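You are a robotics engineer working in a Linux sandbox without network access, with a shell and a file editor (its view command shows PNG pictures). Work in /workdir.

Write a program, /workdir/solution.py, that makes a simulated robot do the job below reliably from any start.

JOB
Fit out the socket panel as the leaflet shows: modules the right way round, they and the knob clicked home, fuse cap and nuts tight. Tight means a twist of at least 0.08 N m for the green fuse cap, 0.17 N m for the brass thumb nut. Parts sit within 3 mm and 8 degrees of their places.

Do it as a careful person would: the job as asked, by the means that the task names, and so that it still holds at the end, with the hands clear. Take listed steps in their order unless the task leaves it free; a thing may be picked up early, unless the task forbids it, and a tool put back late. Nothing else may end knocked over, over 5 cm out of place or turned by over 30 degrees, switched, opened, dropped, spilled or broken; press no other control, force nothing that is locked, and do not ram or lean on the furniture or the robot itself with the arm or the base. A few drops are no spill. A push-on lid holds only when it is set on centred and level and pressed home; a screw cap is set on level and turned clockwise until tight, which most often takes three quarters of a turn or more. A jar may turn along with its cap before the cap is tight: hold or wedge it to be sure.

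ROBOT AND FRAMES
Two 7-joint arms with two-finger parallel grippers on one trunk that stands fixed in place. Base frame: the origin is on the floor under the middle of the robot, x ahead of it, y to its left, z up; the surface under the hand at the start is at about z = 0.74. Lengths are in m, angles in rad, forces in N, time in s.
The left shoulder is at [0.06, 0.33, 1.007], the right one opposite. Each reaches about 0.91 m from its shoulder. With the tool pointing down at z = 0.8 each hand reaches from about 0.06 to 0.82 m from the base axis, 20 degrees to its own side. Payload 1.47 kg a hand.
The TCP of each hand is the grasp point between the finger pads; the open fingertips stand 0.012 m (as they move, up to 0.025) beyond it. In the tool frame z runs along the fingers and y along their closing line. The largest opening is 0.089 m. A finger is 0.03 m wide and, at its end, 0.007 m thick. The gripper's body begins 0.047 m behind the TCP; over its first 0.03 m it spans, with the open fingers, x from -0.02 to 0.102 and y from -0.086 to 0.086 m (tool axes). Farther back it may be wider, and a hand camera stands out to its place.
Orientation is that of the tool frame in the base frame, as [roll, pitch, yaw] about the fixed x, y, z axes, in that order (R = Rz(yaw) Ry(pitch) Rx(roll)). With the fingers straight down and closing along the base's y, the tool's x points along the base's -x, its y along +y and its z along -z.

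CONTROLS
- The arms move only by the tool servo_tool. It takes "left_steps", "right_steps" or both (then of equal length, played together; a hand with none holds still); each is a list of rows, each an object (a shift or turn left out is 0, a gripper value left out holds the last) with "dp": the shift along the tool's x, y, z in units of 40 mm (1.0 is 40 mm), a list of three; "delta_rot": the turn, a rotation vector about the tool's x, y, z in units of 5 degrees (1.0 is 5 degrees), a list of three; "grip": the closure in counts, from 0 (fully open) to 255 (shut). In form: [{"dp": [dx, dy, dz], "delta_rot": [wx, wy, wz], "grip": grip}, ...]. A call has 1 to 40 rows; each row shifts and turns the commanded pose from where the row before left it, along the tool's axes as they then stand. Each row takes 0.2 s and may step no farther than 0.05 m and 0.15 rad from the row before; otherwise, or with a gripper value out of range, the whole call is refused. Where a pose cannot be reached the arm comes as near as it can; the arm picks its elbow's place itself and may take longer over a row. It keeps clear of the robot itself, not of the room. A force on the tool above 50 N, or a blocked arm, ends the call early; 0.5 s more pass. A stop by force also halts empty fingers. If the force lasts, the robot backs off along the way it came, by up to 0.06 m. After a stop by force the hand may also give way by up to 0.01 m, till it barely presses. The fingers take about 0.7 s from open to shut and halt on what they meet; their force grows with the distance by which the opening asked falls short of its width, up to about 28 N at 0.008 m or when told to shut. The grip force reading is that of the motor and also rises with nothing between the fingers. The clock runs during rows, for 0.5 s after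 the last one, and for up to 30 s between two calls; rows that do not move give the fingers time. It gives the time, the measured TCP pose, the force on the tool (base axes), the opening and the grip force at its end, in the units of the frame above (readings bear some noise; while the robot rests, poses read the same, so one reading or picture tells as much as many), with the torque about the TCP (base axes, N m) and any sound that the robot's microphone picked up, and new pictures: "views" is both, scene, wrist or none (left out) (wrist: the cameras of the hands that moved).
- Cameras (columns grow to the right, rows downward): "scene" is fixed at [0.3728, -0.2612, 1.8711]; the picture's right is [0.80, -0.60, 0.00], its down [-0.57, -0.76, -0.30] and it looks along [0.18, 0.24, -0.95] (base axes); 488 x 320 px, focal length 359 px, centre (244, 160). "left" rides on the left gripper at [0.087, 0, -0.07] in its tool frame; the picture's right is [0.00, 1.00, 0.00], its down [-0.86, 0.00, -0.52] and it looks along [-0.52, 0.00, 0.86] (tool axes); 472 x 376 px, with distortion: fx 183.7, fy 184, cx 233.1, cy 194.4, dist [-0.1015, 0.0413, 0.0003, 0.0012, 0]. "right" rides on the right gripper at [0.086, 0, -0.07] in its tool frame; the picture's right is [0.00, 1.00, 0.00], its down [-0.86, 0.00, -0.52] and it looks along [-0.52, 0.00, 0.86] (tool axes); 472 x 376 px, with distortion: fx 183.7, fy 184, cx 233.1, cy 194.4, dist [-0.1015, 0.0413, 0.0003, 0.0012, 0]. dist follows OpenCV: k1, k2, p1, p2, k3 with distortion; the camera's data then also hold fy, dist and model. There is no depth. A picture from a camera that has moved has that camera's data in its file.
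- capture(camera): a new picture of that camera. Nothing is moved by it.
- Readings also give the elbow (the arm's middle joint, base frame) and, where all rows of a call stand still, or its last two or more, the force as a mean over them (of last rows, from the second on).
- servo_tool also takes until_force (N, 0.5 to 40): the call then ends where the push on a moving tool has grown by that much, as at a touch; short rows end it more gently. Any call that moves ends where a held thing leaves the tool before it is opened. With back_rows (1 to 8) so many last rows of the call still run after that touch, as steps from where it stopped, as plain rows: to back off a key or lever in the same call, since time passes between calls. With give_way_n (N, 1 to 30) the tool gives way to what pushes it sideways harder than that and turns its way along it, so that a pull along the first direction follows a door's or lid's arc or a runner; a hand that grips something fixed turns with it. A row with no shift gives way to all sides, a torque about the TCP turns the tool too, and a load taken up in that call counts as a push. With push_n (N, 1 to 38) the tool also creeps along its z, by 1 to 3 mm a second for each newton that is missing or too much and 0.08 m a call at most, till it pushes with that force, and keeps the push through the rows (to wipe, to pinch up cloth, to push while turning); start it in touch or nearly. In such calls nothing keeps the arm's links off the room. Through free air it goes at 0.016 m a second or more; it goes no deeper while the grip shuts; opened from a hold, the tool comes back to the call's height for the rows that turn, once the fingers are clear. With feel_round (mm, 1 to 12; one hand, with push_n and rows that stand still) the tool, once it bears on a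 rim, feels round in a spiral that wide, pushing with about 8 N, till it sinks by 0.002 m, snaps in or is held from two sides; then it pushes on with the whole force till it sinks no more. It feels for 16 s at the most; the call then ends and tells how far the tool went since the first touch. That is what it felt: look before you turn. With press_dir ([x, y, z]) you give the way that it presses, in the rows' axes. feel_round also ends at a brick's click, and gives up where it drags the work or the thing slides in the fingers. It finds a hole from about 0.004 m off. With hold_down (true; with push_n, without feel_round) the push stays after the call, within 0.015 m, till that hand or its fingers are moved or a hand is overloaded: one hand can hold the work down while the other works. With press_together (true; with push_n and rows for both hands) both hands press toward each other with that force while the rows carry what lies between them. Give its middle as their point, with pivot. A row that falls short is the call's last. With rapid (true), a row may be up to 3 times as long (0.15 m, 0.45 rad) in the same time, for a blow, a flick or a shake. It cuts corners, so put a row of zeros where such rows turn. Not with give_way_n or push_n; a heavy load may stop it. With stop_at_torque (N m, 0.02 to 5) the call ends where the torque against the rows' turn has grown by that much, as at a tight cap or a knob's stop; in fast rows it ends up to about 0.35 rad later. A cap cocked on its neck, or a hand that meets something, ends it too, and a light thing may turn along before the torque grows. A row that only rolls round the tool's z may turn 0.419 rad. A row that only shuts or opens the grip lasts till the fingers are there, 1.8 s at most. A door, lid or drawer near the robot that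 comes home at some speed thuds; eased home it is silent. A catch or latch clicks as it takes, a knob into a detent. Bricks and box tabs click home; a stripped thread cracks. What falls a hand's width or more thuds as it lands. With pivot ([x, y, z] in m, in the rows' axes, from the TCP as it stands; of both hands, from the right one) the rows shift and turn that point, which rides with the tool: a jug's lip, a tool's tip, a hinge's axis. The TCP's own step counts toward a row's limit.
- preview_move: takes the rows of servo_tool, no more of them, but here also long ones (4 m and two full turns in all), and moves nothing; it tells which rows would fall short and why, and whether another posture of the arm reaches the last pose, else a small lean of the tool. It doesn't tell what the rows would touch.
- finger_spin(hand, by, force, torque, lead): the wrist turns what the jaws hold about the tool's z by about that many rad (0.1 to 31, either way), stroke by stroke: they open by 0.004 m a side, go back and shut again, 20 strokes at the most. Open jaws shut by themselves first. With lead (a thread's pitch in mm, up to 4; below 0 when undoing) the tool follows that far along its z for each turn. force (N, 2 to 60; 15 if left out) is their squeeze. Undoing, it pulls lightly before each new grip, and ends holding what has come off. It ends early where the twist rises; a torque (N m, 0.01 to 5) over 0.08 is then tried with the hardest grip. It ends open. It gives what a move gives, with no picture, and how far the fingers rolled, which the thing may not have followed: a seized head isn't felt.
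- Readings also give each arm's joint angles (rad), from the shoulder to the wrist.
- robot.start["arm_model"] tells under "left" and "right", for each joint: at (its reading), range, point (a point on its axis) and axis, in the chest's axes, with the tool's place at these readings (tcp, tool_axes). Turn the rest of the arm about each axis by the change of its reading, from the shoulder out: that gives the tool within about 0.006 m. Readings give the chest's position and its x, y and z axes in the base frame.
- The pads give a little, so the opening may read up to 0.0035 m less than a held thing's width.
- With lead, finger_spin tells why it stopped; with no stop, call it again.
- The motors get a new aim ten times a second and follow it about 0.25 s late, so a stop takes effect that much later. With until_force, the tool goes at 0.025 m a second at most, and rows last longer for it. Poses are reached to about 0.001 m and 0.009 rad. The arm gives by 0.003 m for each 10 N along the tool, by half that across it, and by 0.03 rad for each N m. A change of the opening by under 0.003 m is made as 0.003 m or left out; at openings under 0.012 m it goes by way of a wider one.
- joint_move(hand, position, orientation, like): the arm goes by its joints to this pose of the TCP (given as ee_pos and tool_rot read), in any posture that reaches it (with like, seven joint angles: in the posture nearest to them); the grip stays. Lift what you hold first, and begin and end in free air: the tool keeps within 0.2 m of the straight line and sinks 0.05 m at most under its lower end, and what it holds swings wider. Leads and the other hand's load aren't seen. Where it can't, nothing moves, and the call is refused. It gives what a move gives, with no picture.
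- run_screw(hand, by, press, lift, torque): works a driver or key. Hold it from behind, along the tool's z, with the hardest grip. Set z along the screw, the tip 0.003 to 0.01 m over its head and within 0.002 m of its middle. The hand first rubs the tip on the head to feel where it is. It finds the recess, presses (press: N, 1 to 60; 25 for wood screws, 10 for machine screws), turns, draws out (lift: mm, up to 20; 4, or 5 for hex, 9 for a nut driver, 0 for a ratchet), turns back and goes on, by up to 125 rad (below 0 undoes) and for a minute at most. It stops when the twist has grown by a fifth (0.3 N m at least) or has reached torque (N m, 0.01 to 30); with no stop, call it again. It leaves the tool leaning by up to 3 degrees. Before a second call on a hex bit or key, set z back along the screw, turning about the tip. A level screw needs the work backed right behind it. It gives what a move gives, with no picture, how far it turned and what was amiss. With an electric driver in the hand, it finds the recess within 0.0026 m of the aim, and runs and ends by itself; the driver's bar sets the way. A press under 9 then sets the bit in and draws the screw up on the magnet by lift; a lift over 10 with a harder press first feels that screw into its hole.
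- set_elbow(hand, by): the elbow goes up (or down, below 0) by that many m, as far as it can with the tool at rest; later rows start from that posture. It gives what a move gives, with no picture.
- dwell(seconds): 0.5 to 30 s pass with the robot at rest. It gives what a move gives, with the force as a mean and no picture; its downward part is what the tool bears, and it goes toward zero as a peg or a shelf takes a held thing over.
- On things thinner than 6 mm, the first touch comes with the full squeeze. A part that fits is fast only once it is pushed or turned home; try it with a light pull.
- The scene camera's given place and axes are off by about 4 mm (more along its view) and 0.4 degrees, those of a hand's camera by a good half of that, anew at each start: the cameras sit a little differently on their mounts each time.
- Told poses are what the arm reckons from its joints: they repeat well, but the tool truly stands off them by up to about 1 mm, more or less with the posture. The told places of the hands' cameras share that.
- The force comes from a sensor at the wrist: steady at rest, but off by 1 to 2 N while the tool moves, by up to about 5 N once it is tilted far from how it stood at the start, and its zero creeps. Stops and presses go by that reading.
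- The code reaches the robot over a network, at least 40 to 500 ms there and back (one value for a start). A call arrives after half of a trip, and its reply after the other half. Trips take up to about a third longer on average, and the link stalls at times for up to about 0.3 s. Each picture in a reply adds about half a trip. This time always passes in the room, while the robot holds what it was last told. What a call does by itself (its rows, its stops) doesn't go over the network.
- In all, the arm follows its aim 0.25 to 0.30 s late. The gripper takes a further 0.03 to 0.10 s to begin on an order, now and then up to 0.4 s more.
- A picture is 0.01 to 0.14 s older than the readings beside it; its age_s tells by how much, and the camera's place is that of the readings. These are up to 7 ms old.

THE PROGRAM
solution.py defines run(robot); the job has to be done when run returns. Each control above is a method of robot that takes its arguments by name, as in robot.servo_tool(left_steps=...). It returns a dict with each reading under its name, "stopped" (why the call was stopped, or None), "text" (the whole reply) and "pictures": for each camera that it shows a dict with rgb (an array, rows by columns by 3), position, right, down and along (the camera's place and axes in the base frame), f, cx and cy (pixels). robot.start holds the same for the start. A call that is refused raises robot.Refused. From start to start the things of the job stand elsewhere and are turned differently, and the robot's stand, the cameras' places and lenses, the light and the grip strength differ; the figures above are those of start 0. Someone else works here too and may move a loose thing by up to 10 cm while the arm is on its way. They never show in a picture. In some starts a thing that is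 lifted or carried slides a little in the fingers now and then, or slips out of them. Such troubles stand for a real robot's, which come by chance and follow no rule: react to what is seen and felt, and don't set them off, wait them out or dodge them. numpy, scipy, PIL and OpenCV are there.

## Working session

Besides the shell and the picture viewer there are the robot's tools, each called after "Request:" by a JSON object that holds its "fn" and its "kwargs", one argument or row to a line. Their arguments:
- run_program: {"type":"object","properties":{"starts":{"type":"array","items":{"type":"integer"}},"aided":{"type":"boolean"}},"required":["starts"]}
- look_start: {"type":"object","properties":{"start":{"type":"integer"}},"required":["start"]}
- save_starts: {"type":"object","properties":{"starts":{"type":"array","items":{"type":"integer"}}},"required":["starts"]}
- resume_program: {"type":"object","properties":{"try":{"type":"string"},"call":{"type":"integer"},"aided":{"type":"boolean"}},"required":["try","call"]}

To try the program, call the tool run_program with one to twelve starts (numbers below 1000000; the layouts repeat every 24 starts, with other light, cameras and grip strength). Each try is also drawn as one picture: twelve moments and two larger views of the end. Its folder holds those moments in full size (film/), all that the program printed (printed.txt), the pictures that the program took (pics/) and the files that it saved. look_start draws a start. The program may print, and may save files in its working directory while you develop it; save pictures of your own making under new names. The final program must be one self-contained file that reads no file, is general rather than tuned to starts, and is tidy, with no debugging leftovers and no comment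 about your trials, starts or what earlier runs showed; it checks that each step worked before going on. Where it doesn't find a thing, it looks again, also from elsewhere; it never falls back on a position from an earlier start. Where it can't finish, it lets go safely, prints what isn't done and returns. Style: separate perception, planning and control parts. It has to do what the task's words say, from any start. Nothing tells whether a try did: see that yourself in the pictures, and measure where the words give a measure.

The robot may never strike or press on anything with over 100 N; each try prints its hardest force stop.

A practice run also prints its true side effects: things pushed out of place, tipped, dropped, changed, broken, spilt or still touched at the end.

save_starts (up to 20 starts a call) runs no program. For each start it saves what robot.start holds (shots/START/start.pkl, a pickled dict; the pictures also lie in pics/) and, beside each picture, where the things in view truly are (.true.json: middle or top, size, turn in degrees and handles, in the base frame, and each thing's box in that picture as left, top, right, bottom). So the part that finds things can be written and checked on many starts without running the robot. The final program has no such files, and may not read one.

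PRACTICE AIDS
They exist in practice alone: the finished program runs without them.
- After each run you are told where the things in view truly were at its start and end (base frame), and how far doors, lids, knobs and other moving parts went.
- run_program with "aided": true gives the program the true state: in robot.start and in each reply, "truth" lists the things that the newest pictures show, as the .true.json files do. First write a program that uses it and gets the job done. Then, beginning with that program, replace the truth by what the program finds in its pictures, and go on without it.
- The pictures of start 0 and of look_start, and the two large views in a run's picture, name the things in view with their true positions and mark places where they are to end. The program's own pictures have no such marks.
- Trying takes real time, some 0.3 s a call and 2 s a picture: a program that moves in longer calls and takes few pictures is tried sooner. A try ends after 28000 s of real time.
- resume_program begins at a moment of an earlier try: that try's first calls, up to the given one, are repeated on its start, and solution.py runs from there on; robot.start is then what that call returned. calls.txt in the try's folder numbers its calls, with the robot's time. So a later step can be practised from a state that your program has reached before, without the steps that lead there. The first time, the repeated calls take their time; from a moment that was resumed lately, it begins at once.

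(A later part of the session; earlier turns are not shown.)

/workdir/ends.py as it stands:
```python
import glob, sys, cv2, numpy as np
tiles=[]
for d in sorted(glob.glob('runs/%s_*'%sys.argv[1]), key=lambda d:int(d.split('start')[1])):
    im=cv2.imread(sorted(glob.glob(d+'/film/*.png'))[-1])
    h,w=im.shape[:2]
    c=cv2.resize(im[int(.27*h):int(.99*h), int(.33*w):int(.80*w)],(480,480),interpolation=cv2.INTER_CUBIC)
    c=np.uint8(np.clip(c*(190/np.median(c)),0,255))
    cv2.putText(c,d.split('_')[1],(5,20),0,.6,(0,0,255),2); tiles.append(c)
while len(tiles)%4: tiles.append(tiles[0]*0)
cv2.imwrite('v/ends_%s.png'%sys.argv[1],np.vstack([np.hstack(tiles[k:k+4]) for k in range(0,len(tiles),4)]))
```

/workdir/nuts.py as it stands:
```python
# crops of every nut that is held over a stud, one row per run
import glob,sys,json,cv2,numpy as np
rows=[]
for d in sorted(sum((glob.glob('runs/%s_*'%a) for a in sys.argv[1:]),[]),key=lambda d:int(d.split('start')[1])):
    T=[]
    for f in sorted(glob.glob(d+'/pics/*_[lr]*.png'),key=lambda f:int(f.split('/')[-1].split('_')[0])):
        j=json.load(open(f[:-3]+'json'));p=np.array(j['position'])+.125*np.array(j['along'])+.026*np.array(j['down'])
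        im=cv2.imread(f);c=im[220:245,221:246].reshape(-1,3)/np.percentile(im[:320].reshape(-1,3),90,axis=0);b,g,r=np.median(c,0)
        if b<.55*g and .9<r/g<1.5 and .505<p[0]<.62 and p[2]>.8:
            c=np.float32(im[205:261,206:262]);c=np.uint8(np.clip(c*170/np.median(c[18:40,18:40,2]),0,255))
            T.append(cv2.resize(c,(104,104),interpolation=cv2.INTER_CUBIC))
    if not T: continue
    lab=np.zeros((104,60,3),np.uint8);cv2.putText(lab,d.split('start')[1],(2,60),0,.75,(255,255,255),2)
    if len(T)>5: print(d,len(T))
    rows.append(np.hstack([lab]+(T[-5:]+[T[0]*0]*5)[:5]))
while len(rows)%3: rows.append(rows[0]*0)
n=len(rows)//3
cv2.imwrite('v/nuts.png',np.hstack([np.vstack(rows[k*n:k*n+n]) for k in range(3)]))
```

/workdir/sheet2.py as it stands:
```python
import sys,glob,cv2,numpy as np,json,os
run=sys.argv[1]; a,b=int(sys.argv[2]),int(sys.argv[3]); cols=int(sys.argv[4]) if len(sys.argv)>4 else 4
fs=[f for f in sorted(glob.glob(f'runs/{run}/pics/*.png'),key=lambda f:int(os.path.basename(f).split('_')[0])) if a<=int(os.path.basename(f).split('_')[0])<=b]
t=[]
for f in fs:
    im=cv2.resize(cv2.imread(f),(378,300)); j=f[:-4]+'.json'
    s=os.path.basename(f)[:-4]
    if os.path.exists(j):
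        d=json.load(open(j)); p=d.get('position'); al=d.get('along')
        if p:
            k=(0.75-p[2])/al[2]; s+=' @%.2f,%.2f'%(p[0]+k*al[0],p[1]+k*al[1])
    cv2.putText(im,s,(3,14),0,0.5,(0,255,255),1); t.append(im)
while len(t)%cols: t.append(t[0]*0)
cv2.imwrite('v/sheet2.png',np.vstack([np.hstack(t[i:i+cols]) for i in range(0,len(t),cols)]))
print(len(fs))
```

View /workdir/v/audit.png

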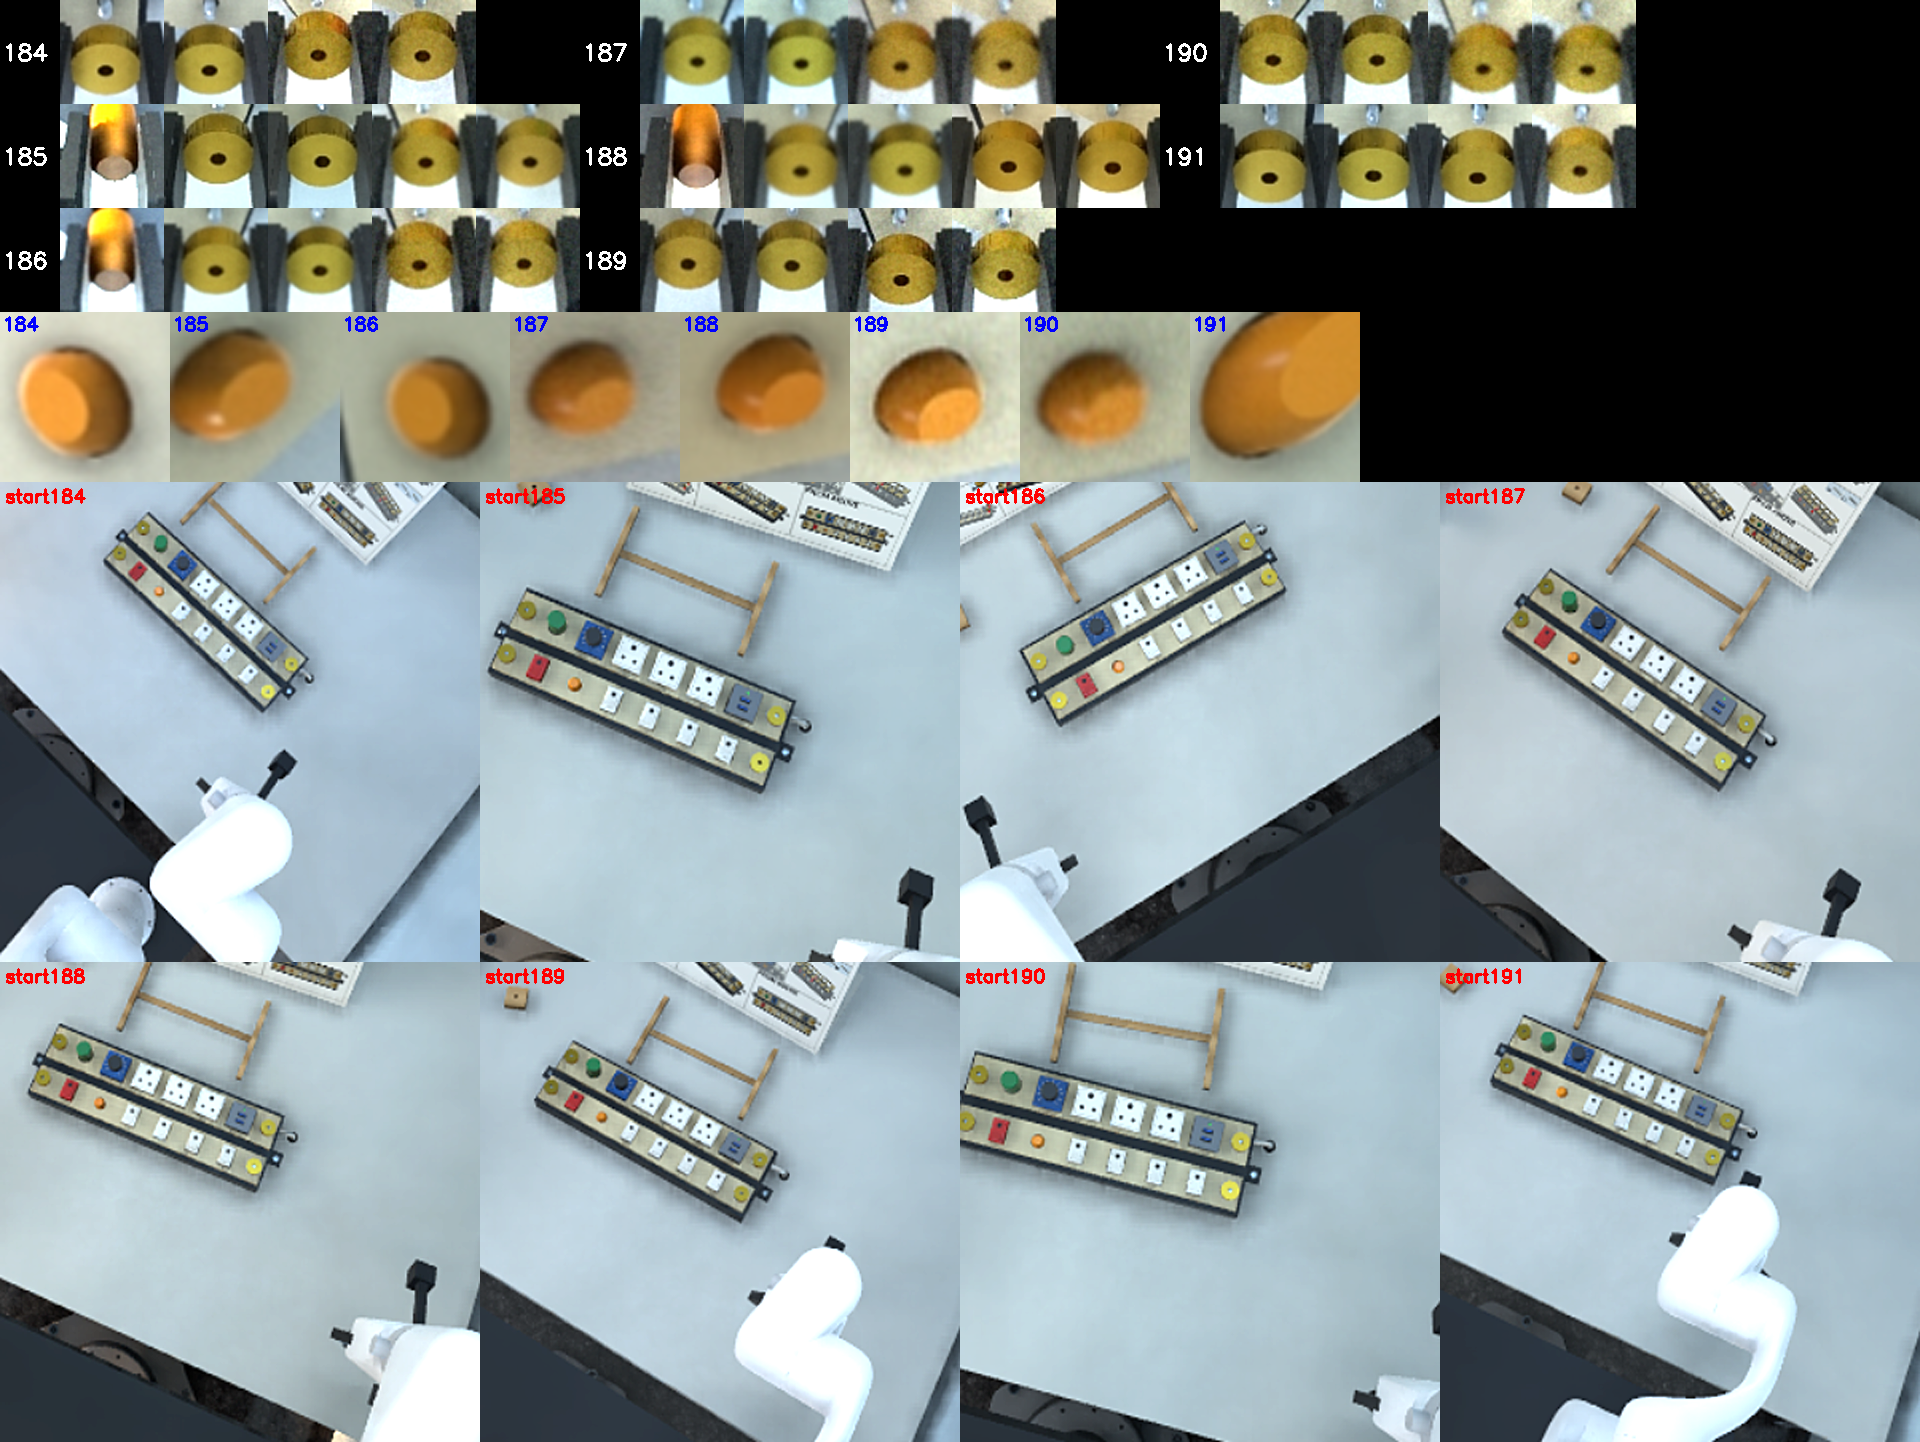

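Request:
{"fn": "run_program", "kwargs": {
  "starts": [192,193,194,195,196,197,198,199]
}}

```text
start 192: the program ran to its end; ended at 1567 s after 930 calls; force stops 0; side effects: none; picture: runs/054_start192/film.png
truly, at the start (base frame, m): narrow cover plate middle [0.682, -0.01, 0.756], turned -90.0 degrees; wide cover plate middle [0.762, -0.01, 0.756], turned -90.0 degrees; white socket module middle [0.443, -0.286, 0.756], turned -91.0 degrees; white socket module middle [0.586, -0.395, 0.756], turned -94.0 degrees; white socket module middle [0.613, -0.328, 0.756], turned -126.0 degrees; grey charger module middle [0.624, -0.466, 0.756], turned -134.0 degrees; blue timer module middle [0.685, -0.307, 0.761], turned -82.0 degrees; white switch module middle [0.454, 0.239, 0.757], turned -102.0 degrees; white switch module middle [0.532, 0.363, 0.751], turned 172.0 degrees; white switch module middle [0.584, 0.215, 0.751], turned 62.0 degrees; white switch module middle [0.61, 0.349, 0.751], turned 48.0 degrees; red switch module middle [0.637, 0.28, 0.757], turned -94.0 degrees; amber pilot light middle [0.388, 0.081, 0.749], turned 170.0 degrees; black timer knob middle [0.685, -0.397, 0.748], turned 81.0 degrees; green fuse cap middle [0.765, 0.337, 0.754], turned 122.0 degrees; brass thumb nut middle [0.779, -0.283, 0.746], turned 20.0 degrees
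truly, at the end (base frame, m): narrow cover plate middle [0.529, -0.029, 0.774], turned -90.0 degrees; wide cover plate middle [0.596, -0.03, 0.774], turned -90.0 degrees; white socket module middle [0.596, -0.001, 0.77], turned -90.0 degrees; white socket module middle [0.596, -0.115, 0.77], turned -90.0 degrees; white socket module middle [0.596, -0.058, 0.77], turned -90.0 degrees; grey charger module middle [0.596, -0.172, 0.77], turned -90.0 degrees; blue timer module middle [0.596, 0.056, 0.775], turned -90.0 degrees; white switch module middle [0.529, -0.172, 0.771], turned -90.0 degrees; white switch module middle [0.529, -0.058, 0.771], turned -90.0 degrees; white switch module middle [0.529, -0.115, 0.771], turned -91.0 degrees; white switch module middle [0.529, -0.001, 0.771], turned -90.0 degrees; red switch module middle [0.529, 0.113, 0.771], turned -90.0 degrees; amber pilot light middle [0.529, 0.056, 0.771], turned 76.0 degrees; black timer knob middle [0.596, 0.056, 0.795], turned 113.0 degrees; green fuse cap middle [0.596, 0.113, 0.793], turned 112.0 degrees; brass thumb nut middle [0.529, -0.22, 0.784], turned 49.0 degrees
Trying again: the fingers did not close on the white switch as planned.
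The panel is fitted out.

start 193: the program ran to its end; ended at 1485 s after 832 calls; force stops 0; side effects: none; picture: runs/054_start193/film.png
truly, at the start (base frame, m): white cartridge fuse middle [0.767, 0.285, 0.76], turned 85.0 degrees; narrow cover plate middle [0.7, -0.03, 0.756], turned -90.0 degrees; wide cover plate middle [0.78, -0.03, 0.756], turned -90.0 degrees; white socket module middle [0.48, -0.328, 0.756], turned -71.0 degrees; white socket module middle [0.54, -0.409, 0.756], turned -101.0 degrees; white socket module middle [0.613, -0.317, 0.756], turned -90.0 degrees; grey charger module middle [0.544, -0.511, 0.756], turned -131.0 degrees; blue timer module middle [0.621, -0.383, 0.761], turned -109.0 degrees; white switch module middle [0.509, 0.284, 0.757], turned -66.0 degrees; white switch module middle [0.584, 0.383, 0.751], turned -106.0 degrees; white switch module middle [0.602, 0.227, 0.751], turned 45.0 degrees; white switch module middle [0.647, 0.343, 0.757], turned -74.0 degrees; red switch module middle [0.667, 0.213, 0.751], turned -172.0 degrees; amber pilot light middle [0.649, 0.038, 0.749], turned -135.0 degrees; black timer knob middle [0.621, -0.443, 0.748], turned 95.0 degrees; green fuse cap middle [0.626, 0.291, 0.754], turned -22.0 degrees
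truly, at the end (base frame, m): narrow cover plate middle [0.529, -0.03, 0.774], turned -90.0 degrees; wide cover plate middle [0.596, -0.03, 0.774], turned -90.0 degrees; white socket module middle [0.596, -0.001, 0.77], turned -90.0 degrees; white socket module middle [0.596, -0.115, 0.77], turned -90.0 degrees; white socket module middle [0.596, -0.058, 0.77], turned -90.0 degrees; grey charger module middle [0.596, -0.172, 0.77], turned -90.0 degrees; blue timer module middle [0.596, 0.056, 0.775], turned -90.0 degrees; white switch module middle [0.529, -0.115, 0.771], turned -90.0 degrees; white switch module middle [0.529, -0.001, 0.771], turned -90.0 degrees; white switch module middle [0.529, -0.172, 0.771], turned -89.0 degrees; white switch module middle [0.529, -0.058, 0.771], turned -90.0 degrees; red switch module middle [0.529, 0.113, 0.772], turned -90.0 degrees; amber pilot light middle [0.529, 0.056, 0.771], turned 153.0 degrees; black timer knob middle [0.596, 0.056, 0.795], turned 140.0 degrees; green fuse cap middle [0.596, 0.113, 0.793], turned -33.0 degrees; brass thumb nut middle [0.596, -0.22, 0.784], turned 152.0 degrees
Trying again: the pilot light is not where it was.
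The panel is fitted out.

start 194: the program ran to its end; ended at 1636 s after 835 calls; force stops 0; side effects: none; picture: runs/054_start194/film.png
truly, at the start (base frame, m): white cartridge fuse middle [0.715, 0.233, 0.76], turned 111.0 degrees; narrow cover plate middle [0.7, -0.08, 0.756], turned -90.0 degrees; wide cover plate middle [0.78, -0.08, 0.756], turned -90.0 degrees; white socket module middle [0.412, -0.363, 0.756], turned -85.0 degrees; white socket module middle [0.511, -0.346, 0.756], turned -93.0 degrees; white socket module middle [0.602, -0.387, 0.756], turned -57.0 degrees; grey charger module middle [0.604, -0.492, 0.756], turned 145.0 degrees; blue timer module middle [0.671, -0.395, 0.761], turned -95.0 degrees; white switch module middle [0.466, 0.2, 0.757], turned -127.0 degrees; white switch module middle [0.48, 0.306, 0.751], turned 81.0 degrees; white switch module middle [0.537, 0.192, 0.751], turned 48.0 degrees; white switch module middle [0.683, 0.297, 0.751], turned 69.0 degrees; red switch module middle [0.642, 0.195, 0.751], turned 48.0 degrees; amber pilot light middle [0.42, 0.302, 0.749], turned -114.0 degrees; black timer knob middle [0.725, -0.496, 0.748], turned -1.0 degrees; green fuse cap middle [0.86, 0.179, 0.754], turned -61.0 degrees
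truly, at the end (base frame, m): narrow cover plate middle [0.528, -0.08, 0.774], turned -90.0 degrees; wide cover plate middle [0.597, -0.079, 0.774], turned -90.0 degrees; white socket module middle [0.596, -0.051, 0.77], turned -90.0 degrees; white socket module middle [0.596, -0.108, 0.77], turned -89.0 degrees; white socket module middle [0.596, -0.165, 0.77], turned -90.0 degrees; grey charger module middle [0.596, -0.222, 0.77], turned -90.0 degrees; blue timer module middle [0.596, 0.006, 0.775], turned -90.0 degrees; white switch module middle [0.529, -0.222, 0.771], turned -90.0 degrees; white switch module middle [0.529, -0.108, 0.771], turned -90.0 degrees; white switch module middle [0.529, -0.165, 0.772], turned -90.0 degrees; white switch module middle [0.529, -0.051, 0.771], turned -90.0 degrees; red switch module middle [0.529, 0.063, 0.771], turned -90.0 degrees; amber pilot light middle [0.529, 0.006, 0.772], turned 76.0 degrees; black timer knob middle [0.596, 0.006, 0.795], turned -15.0 degrees; green fuse cap middle [0.596, 0.063, 0.793], turned -133.0 degrees; brass thumb nut middle [0.529, -0.27, 0.784], turned 91.0 degrees
The panel is fitted out.

start 195: the program ran to its end; ended at 1805 s after 930 calls; force stops 0; side effects: none; picture: runs/054_start195/film.png
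truly, at the start (base frame, m): white cartridge fuse middle [0.777, 0.364, 0.76], turned 76.0 degrees; narrow cover plate middle [0.695, 0.105, 0.756], turned -88.0 degrees; wide cover plate middle [0.775, 0.108, 0.756], turned -88.0 degrees; white socket module middle [0.507, -0.143, 0.756], turned -55.0 degrees; white socket module middle [0.454, -0.247, 0.756], turned -128.0 degrees; white socket module middle [0.599, -0.161, 0.756], turned 80.0 degrees; grey charger module middle [0.622, -0.245, 0.756], turned 148.0 degrees; blue timer module middle [0.69, -0.151, 0.761], turned -53.0 degrees; white switch module middle [0.456, 0.296, 0.757], turned -61.0 degrees; white switch module middle [0.474, 0.391, 0.757], turned -57.0 degrees; white switch module middle [0.577, 0.405, 0.757], turned -92.0 degrees; white switch module middle [0.521, 0.463, 0.757], turned -78.0 degrees; red switch module middle [0.643, 0.38, 0.757], turned -98.0 degrees; amber pilot light middle [0.516, 0.344, 0.749], turned -20.0 degrees; black timer knob middle [0.672, -0.356, 0.748], turned -67.0 degrees; green fuse cap middle [0.771, 0.465, 0.754], turned -35.0 degrees
truly, at the end (base frame, m): narrow cover plate middle [0.529, 0.12, 0.774], turned -90.0 degrees; wide cover plate middle [0.596, 0.12, 0.774], turned -90.0 degrees; white socket module middle [0.596, 0.149, 0.77], turned -90.0 degrees; white socket module middle [0.596, 0.092, 0.77], turned -90.0 degrees; white socket module middle [0.596, 0.035, 0.77], turned -90.0 degrees; grey charger module middle [0.596, -0.022, 0.77], turned -90.0 degrees; blue timer module middle [0.596, 0.206, 0.775], turned -90.0 degrees; white switch module middle [0.529, -0.022, 0.771], turned -89.0 degrees; white switch module middle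 [0.529, 0.035, 0.771], turned -90.0 degrees; white switch module middle [0.529, 0.092, 0.771], turned -90.0 degrees; white switch module middle [0.529, 0.149, 0.771], turned -90.0 degrees; red switch module middle [0.529, 0.263, 0.771], turned -90.0 degrees; amber pilot light middle [0.529, 0.206, 0.771], turned 93.0 degrees; black timer knob middle [0.595, 0.206, 0.795], turned 6.0 degrees; green fuse cap middle [0.596, 0.263, 0.793], turned -43.0 degrees; brass thumb nut middle [0.596, -0.07, 0.784], turned 163.0 degrees
Trying again: the right arm was stopped in row 1 (right hand): the held thing left the tool.
Trying again: the thumb nut has been moved.
Trying again: the thumb nut lies another way round.
Trying again: the fingers did not close on the thumb nut as planned.
Trying again: the left arm was stopped (left hand): the held thing left the tool.
The panel is fitted out.

start 196: the program ran to its end; ended at 1815 s after 895 calls; force stops 0; side effects: none; picture: runs/054_start196/film.png
truly, at the start (base frame, m): white cartridge fuse middle [0.716, 0.175, 0.76], turned 93.0 degrees; narrow cover plate middle [0.684, -0.076, 0.756], turned -89.0 degrees; wide cover plate middle [0.764, -0.075, 0.756], turned -89.0 degrees; white socket module middle [0.521, -0.377, 0.756], turned -112.0 degrees; white socket module middle [0.434, -0.34, 0.756], turned -4.0 degrees; white socket module middle [0.588, -0.384, 0.756], turned -90.0 degrees; grey charger module middle [0.568, -0.537, 0.756], turned -9.0 degrees; blue timer module middle [0.67, -0.389, 0.761], turned -89.0 degrees; white switch module middle [0.401, 0.067, 0.757], turned -113.0 degrees; white switch module middle [0.428, 0.125, 0.757], turned -55.0 degrees; white switch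 module middle [0.499, 0.224, 0.751], turned -134.0 degrees; white switch module middle [0.518, 0.284, 0.757], turned -91.0 degrees; red switch module middle [0.643, 0.182, 0.751], turned -29.0 degrees; amber pilot light middle [0.782, 0.2, 0.749], turned -2.0 degrees; black timer knob middle [0.66, -0.48, 0.748], turned -65.0 degrees; green fuse cap middle [0.765, 0.272, 0.754], turned -169.0 degrees
truly, at the end (base frame, m): narrow cover plate middle [0.53, -0.08, 0.774], turned -90.0 degrees; wide cover plate middle [0.596, -0.08, 0.774], turned -90.0 degrees; white socket module middle [0.596, -0.108, 0.771], turned -90.0 degrees; white socket module middle [0.596, -0.051, 0.77], turned -90.0 degrees; white socket module middle [0.596, -0.165, 0.77], turned -90.0 degrees; grey charger module middle [0.596, -0.222, 0.77], turned -90.0 degrees; blue timer module middle [0.596, 0.006, 0.775], turned -90.0 degrees; white switch module middle [0.529, -0.222, 0.771], turned -90.0 degrees; white switch module middle [0.529, -0.165, 0.772], turned -90.0 degrees; white switch module middle [0.529, -0.108, 0.772], turned -90.0 degrees; white switch module middle [0.529, -0.051, 0.771], turned -90.0 degrees; red switch module middle [0.529, 0.063, 0.772], turned -90.0 degrees; amber pilot light middle [0.529, 0.006, 0.771], turned -77.0 degrees; black timer knob middle [0.596, 0.006, 0.795], turned -19.0 degrees; green fuse cap middle [0.596, 0.063, 0.793], turned 166.0 degrees; brass thumb nut middle [0.529, -0.27, 0.784], turned 39.0 degrees
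Trying again: the right arm was stopped (right hand): the held thing left the tool.
Trying again: the right arm was stopped in row 1 (right hand): the held thing left the tool.
Trying again: the right arm was stopped (right hand): the held thing left the tool.
The panel is fitted out.

start 197: the program ran to its end; ended at 1635 s after 815 calls; force stops 0; side effects: none; picture: runs/054_start197/film.png
truly, at the start (base frame, m): white cartridge fuse middle [0.769, 0.289, 0.76], turned 74.0 degrees; narrow cover plate middle [0.707, 0.021, 0.756], turned -87.0 degrees; wide cover plate middle [0.787, 0.026, 0.756], turned -87.0 degrees; white socket module middle [0.549, -0.291, 0.756], turned -103.0 degrees; white socket module middle [0.437, -0.413, 0.756], turned -31.0 degrees; white socket module middle [0.621, -0.252, 0.756], turned -180.0 degrees; grey charger module middle [0.694, -0.441, 0.756], turned 176.0 degrees; blue timer module middle [0.688, -0.239, 0.761], turned -147.0 degrees; white switch module middle [0.425, 0.228, 0.757], turned -88.0 degrees; white switch module middle [0.518, 0.4, 0.751], turned -109.0 degrees; white switch module middle [0.575, 0.297, 0.757], turned -65.0 degrees; white switch module middle [0.491, 0.284, 0.751], turned -102.0 degrees; red switch module middle [0.696, 0.322, 0.757], turned -110.0 degrees; amber pilot light middle [0.878, 0.324, 0.749], turned -122.0 degrees; black timer knob middle [0.559, -0.376, 0.748], turned 83.0 degrees; green fuse cap middle [0.918, 0.372, 0.754], turned 175.0 degrees
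truly, at the end (base frame, m): narrow cover plate middle [0.529, 0.02, 0.774], turned -90.0 degrees; wide cover plate middle [0.596, 0.021, 0.774], turned -90.0 degrees; white socket module middle [0.596, 0.048, 0.77], turned -89.0 degrees; white socket module middle [0.596, -0.066, 0.77], turned -90.0 degrees; white socket module middle [0.596, -0.009, 0.77], turned -90.0 degrees; grey charger module middle [0.596, -0.123, 0.77], turned -90.0 degrees; blue timer module middle [0.596, 0.106, 0.775], turned -90.0 degrees; white switch module middle [0.529, 0.049, 0.771], turned -90.0 degrees; red switch module middle [0.529, 0.163, 0.771], turned -89.0 degrees; amber pilot light middle [0.529, 0.105, 0.771], turned -61.0 degrees; black timer knob middle [0.596, 0.106, 0.795], turned 123.0 degrees; green fuse cap middle [0.596, 0.163, 0.793], turned 92.0 degrees; brass thumb nut middle [0.529, 0.21, 0.784], turned 87.0 degrees; brass thumb nut middle [0.596, 0.21, 0.784], turned 3.0 degrees; blue mesh sleeve middle [0.595, 0.505, 0.773], turned -90.0 degrees; ceramic filter candle middle [0.595, 0.58, 0.784], turned 90.0 degrees
The panel is fitted out.

start 198: the program ran to its end; ended at 1527 s after 787 calls; force stops 0; side effects: none; picture: runs/054_start198/film.png
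truly, at the start (base frame, m): narrow cover plate middle [0.707, 0.025, 0.756], turned -95.0 degrees; wide cover plate middle [0.787, 0.017, 0.756], turned -95.0 degrees; white socket module middle [0.509, -0.241, 0.756], turned -102.0 degrees; white socket module middle [0.397, -0.272, 0.756], turned -92.0 degrees; white socket module middle [0.581, -0.297, 0.756], turned -114.0 degrees; grey charger module middle [0.591, -0.406, 0.756], turned 95.0 degrees; blue timer module middle [0.669, -0.226, 0.761], turned -76.0 degrees; white switch module middle [0.406, 0.242, 0.757], turned -68.0 degrees; white switch module middle [0.418, 0.444, 0.751], turned -102.0 degrees; white switch module middle [0.52, 0.323, 0.757], turned -86.0 degrees; white switch module middle [0.622, 0.389, 0.757], turned -101.0 degrees; red switch module middle [0.729, 0.298, 0.751], turned 133.0 degrees; amber pilot light middle [0.466, 0.185, 0.749], turned -100.0 degrees; black timer knob middle [0.781, -0.339, 0.748], turned 118.0 degrees; green fuse cap middle [0.719, 0.415, 0.754], turned 67.0 degrees; brass thumb nut middle [0.681, -0.294, 0.746], turned 123.0 degrees
truly, at the end (base frame, m): narrow cover plate middle [0.529, 0.02, 0.774], turned -90.0 degrees; wide cover plate middle [0.596, 0.02, 0.774], turned -90.0 degrees; white socket module middle [0.596, 0.049, 0.77], turned -89.0 degrees; white socket module middle [0.596, -0.008, 0.77], turned -90.0 degrees; white socket module middle [0.596, -0.065, 0.771], turned -90.0 degrees; grey charger module middle [0.596, -0.122, 0.77], turned -90.0 degrees; blue timer module middle [0.596, 0.106, 0.775], turned -90.0 degrees; white switch module middle [0.529, -0.122, 0.771], turned -90.0 degrees; white switch module middle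 [0.529, -0.008, 0.771], turned -89.0 degrees; white switch module middle [0.529, -0.065, 0.771], turned -90.0 degrees; white switch module middle [0.529, 0.049, 0.771], turned -90.0 degrees; red switch module middle [0.529, 0.163, 0.772], turned -90.0 degrees; amber pilot light middle [0.529, 0.106, 0.771], turned 91.0 degrees; black timer knob middle [0.596, 0.106, 0.795], turned 169.0 degrees; green fuse cap middle [0.596, 0.163, 0.793], turned 88.0 degrees; brass thumb nut middle [0.529, -0.17, 0.784], turned 128.0 degrees
Trying again: the thumb nut is not where it was.
The panel is fitted out.

start 199: the program ran to its end; ended at 1728 s after 932 calls; force stops 0; side effects: none; picture: runs/054_start199/film.png
truly, at the start (base frame, m): white cartridge fuse middle [0.685, 0.338, 0.76], turned 119.0 degrees; narrow cover plate middle [0.687, 0.012, 0.756], turned -88.0 degrees; wide cover plate middle [0.767, 0.015, 0.756], turned -88.0 degrees; white socket module middle [0.448, -0.202, 0.756], turned -114.0 degrees; white socket module middle [0.498, -0.376, 0.756], turned -92.0 degrees; white socket module middle [0.609, -0.268, 0.756], turned -119.0 degrees; grey charger module middle [0.644, -0.425, 0.756], turned -51.0 degrees; blue timer module middle [0.692, -0.257, 0.761], turned -95.0 degrees; white switch module middle [0.48, 0.267, 0.757], turned -85.0 degrees; white switch module middle [0.428, 0.382, 0.751], turned -64.0 degrees; white switch module middle [0.541, 0.291, 0.751], turned 60.0 degrees; white switch module middle [0.536, 0.365, 0.757], turned -125.0 degrees; red switch module middle [0.711, 0.268, 0.751], turned -31.0 degrees; amber pilot light middle [0.446, 0.187, 0.749], turned 150.0 degrees; black timer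 knob middle [0.759, -0.357, 0.748], turned 139.0 degrees; green fuse cap middle [0.703, 0.399, 0.754], turned 104.0 degrees
truly, at the end (base frame, m): narrow cover plate middle [0.529, 0.02, 0.774], turned -90.0 degrees; wide cover plate middle [0.596, 0.021, 0.774], turned -90.0 degrees; white socket module middle [0.596, 0.049, 0.77], turned -90.0 degrees; white socket module middle [0.596, -0.065, 0.77], turned -90.0 degrees; white socket module middle [0.596, -0.008, 0.77], turned -90.0 degrees; grey charger module middle [0.596, -0.122, 0.77], turned -90.0 degrees; blue timer module middle [0.596, 0.106, 0.775], turned -90.0 degrees; white switch module middle [0.529, -0.122, 0.772], turned -90.0 degrees; white switch module middle [0.529, -0.008, 0.771], turned -91.0 degrees; white switch module middle [0.529, -0.065, 0.772], turned -90.0 degrees; white switch module middle [0.529, 0.049, 0.772], turned -89.0 degrees; red switch module middle [0.529, 0.163, 0.771], turned -89.0 degrees; amber pilot light middle [0.529, 0.106, 0.771], turned -89.0 degrees; black timer knob middle [0.596, 0.106, 0.795], turned -177.0 degrees; green fuse cap middle [0.596, 0.163, 0.793], turned 51.0 degrees; brass thumb nut middle [0.529, -0.17, 0.784], turned 62.0 degrees
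Trying again: the right arm was stopped (right hand): the held thing left the tool.
Trying again: the right arm was stopped in row 1 (right hand): the held thing left the tool.
Trying again: the right arm was stopped (right hand): the held thing left the tool.
The panel is fitted out.
```

```bash
cd /workdir; python3 nuts.py 054; python3 pilots.py 054; python3 ends.py 054; python3 - <<'E'
import cv2,numpy as np
a,b,c=(cv2.imread('/workdir/v/'+n) for n in ('nuts.png','pilots.png','ends_054.png'))
W=max(x.shape[1] for x in (a,b,c))
cv2.imwrite('/workdir/v/audit.png',np.vstack([np.pad(x,((0,0),(0,W-x.shape[1]),(0,0))) for x in (a,b,c)]))
E
ls runs/054_start197/pics | grep png | sort -n | tail -12 | tr '\n' ' '
```

```text
631_right.png 642_right.png 680_right.png 690_right.png 729_right.png 744_right.png 752_left.png 764_left.png 802_right.png 817_right.png 826_left.png 840_left.png 
```

View /workdir/v/audit.png

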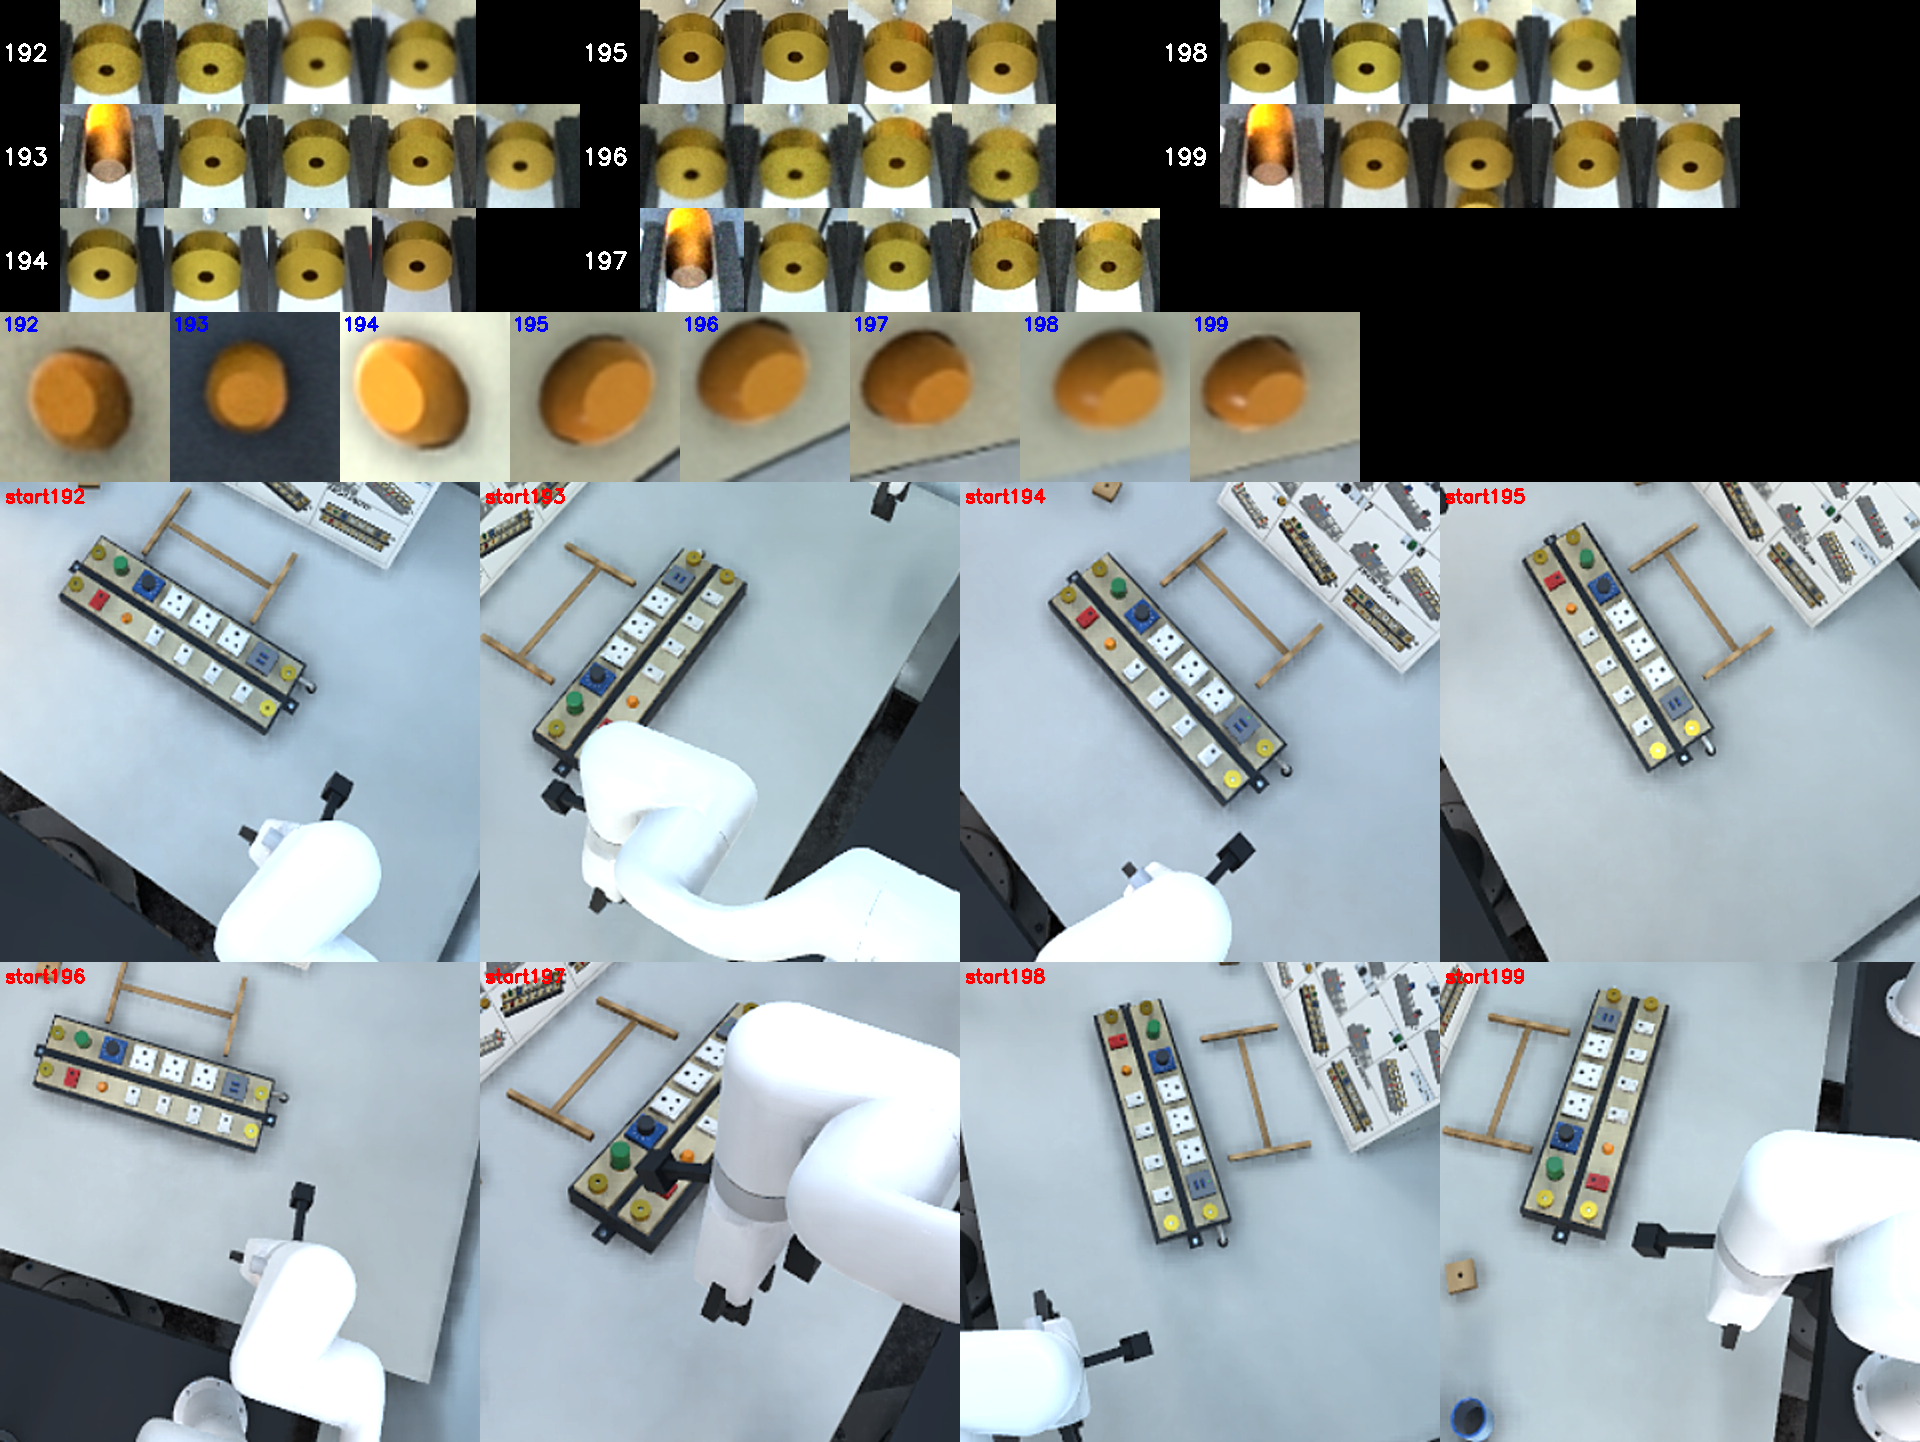

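```bash
cd /workdir && ls runs/054_start197/film | tr '\n' ' '; python3 - <<'E'
import cv2,glob,os,numpy as np
rows=[]
for r in ('054_start193','054_start197'):
    fs=sorted(glob.glob(f'runs/{r}/pics/*.png'),key=lambda f:int(os.path.basename(f).split('_')[0]))
    film=sorted(glob.glob(f'runs/{r}/film/*'))
    t=[cv2.resize(cv2.imread(f),(472,376)) for f in (fs[-5],fs[-3],fs[-1])]+[cv2.resize(cv2.imread(film[-2]),(574,376))]
    cv2.putText(t[0],r,(3,16),0,.6,(0,255,255),1); rows.append(np.hstack(t))
cv2.imwrite('v/hidden.png',np.vstack(rows))
E
```

```text
00_0s.png 01_37s.png 02_117s.png 03_168s.png 04_264s.png 05_367s.png 06_576s.png 07_788s.png 08_974s.png 09_1141s.png 10_1404s.png 11_1635s.png 
```

View /workdir/v/hidden.png

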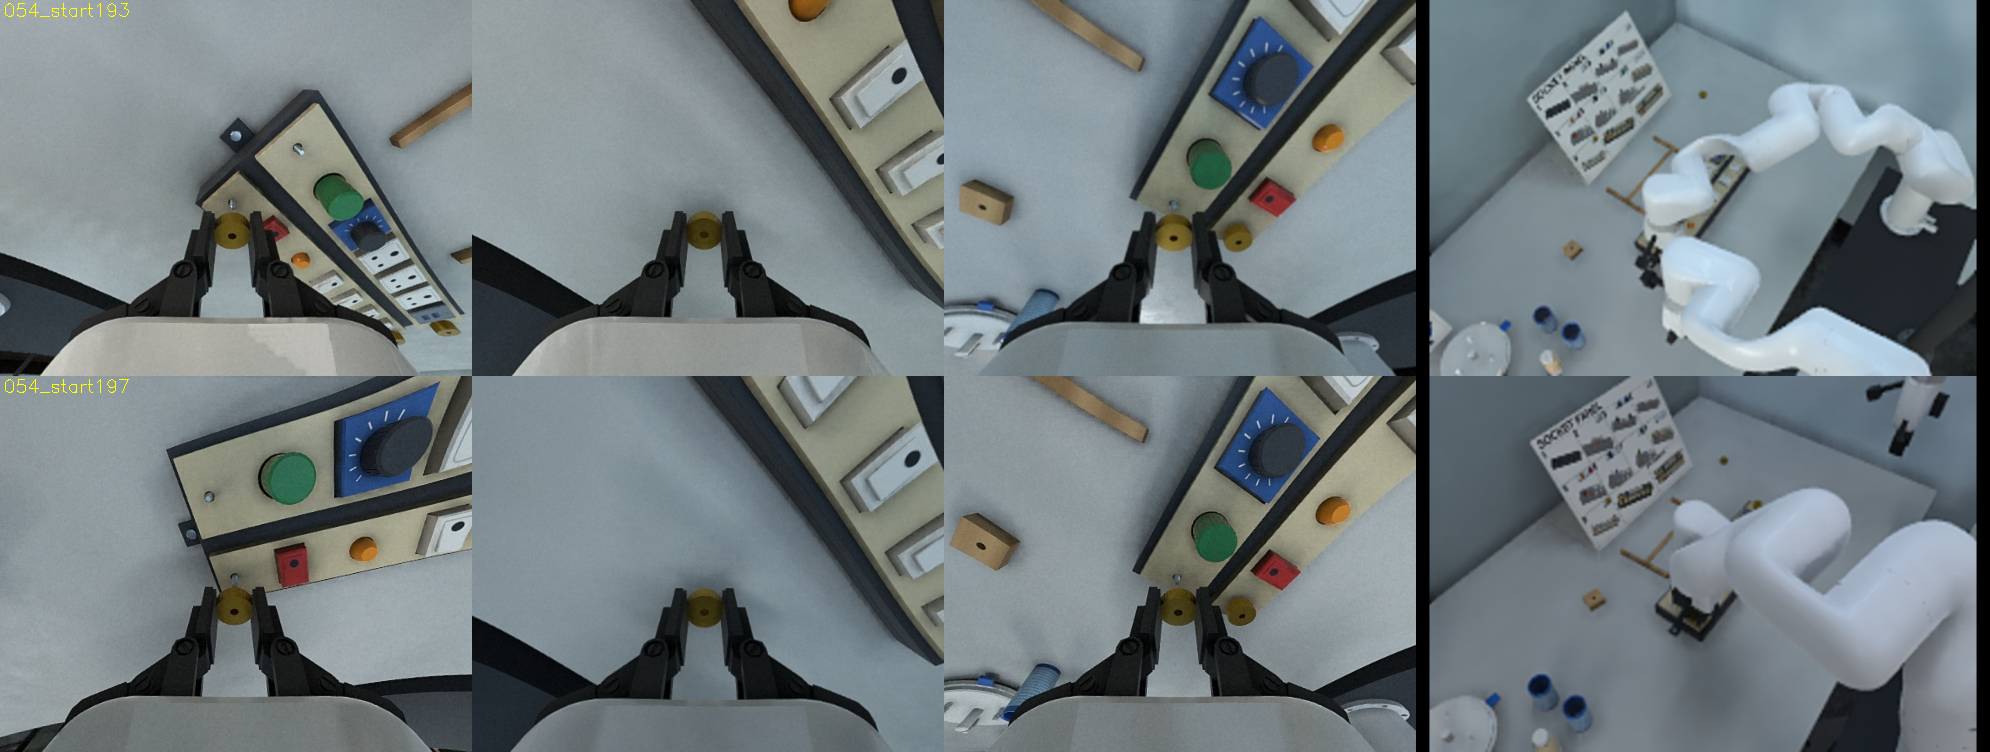

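```bash
cd /workdir && python3 sheet2.py 054_start197 640 830 4; md5sum solution.py; cat src/*.py | md5sum; grep -c "left the tool" runs/05[234]_start*/printed.txt | awk -F: '$2>0{n++;s+=$2}END{print n" starts with slips, "s" slips"}'; cat runs/05[234]_start*/printed.txt | sed 's/the \(left\|right\) arm.*left the tool/SLIP/; s/the [a-z ]* is not where/X is not where/; s/close on the [a-z ]* as/close as/' | sort | uniq -c; grep -n "open(\|pickle\|truth\|imwrite\|start [0-9]\|run [0-9]\|TODO\|debug" solution.py
```

```text
10
c3ecc3296031093a17a5d3304586ff5b  solution.py
c3ecc3296031093a17a5d3304586ff5b  -
10 starts with slips, 23 slips
     24 The panel is fitted out.
     23 Trying again: SLIP.
      8 Trying again: X is not where it was.
      4 Trying again: the fingers did not close as planned.
      1 Trying again: the socket at -86 mm in the wide row did not click home.
      1 Trying again: the thumb nut has been moved.
      1 Trying again: the thumb nut lies another way round.
497:    def is_open(self, pixels):
503:        values = sample(self.image, pixels)[self.is_open(pixels)]
640:        seen = view.is_open(pixels)
741:        weight = view.is_open(pixels) * (MM / view.pixel_size(points)) ** 2
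1103:            shown = view.is_open(pixels) * (MM / view.pixel_size(points)) ** 2
```

View /workdir/v/sheet2.png

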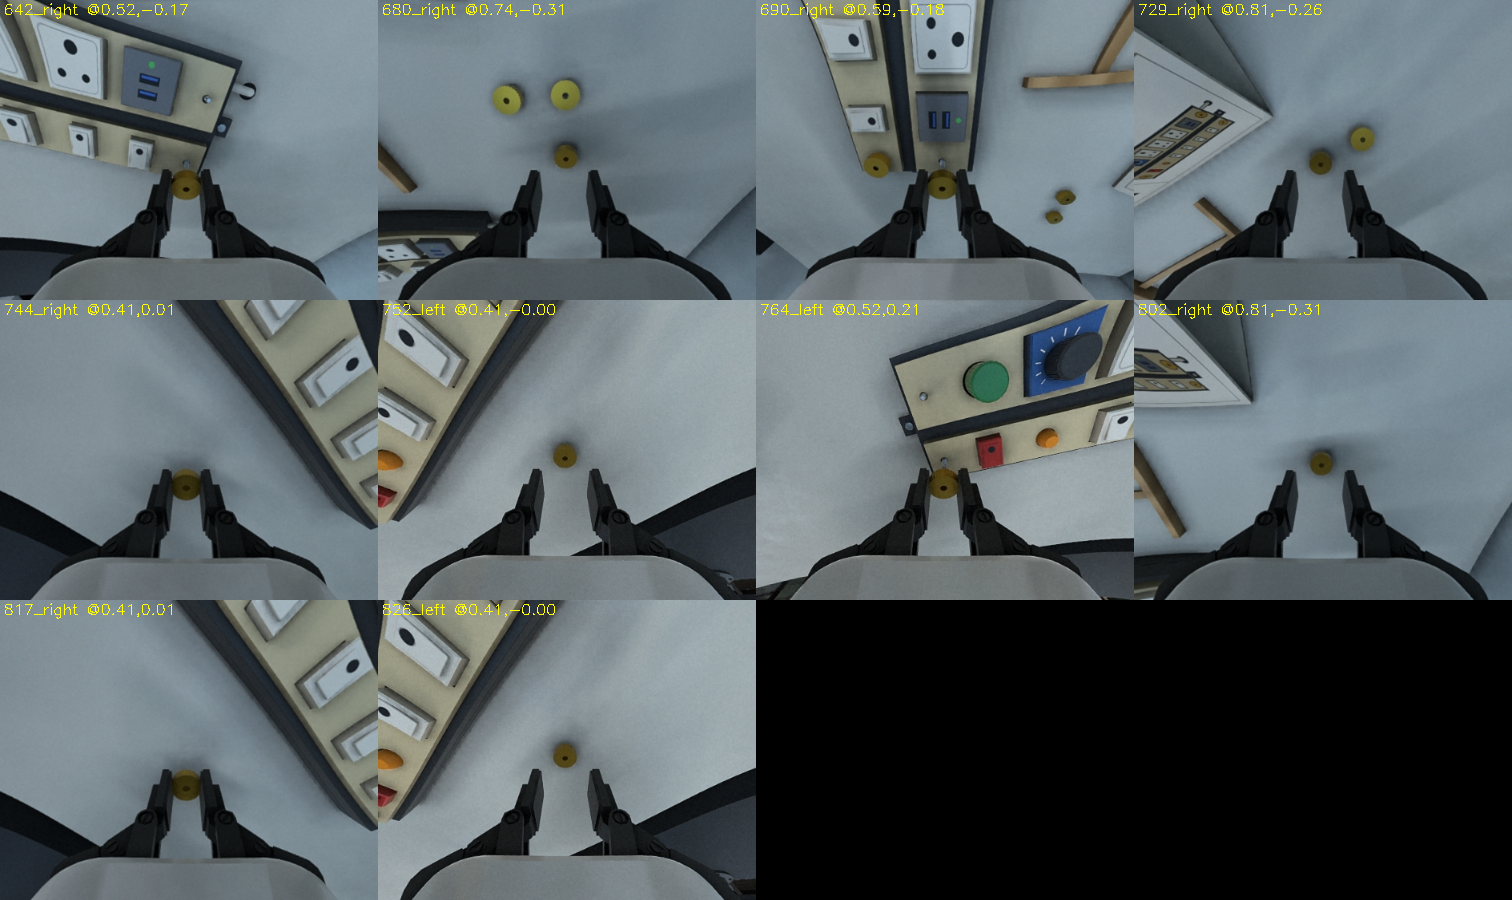

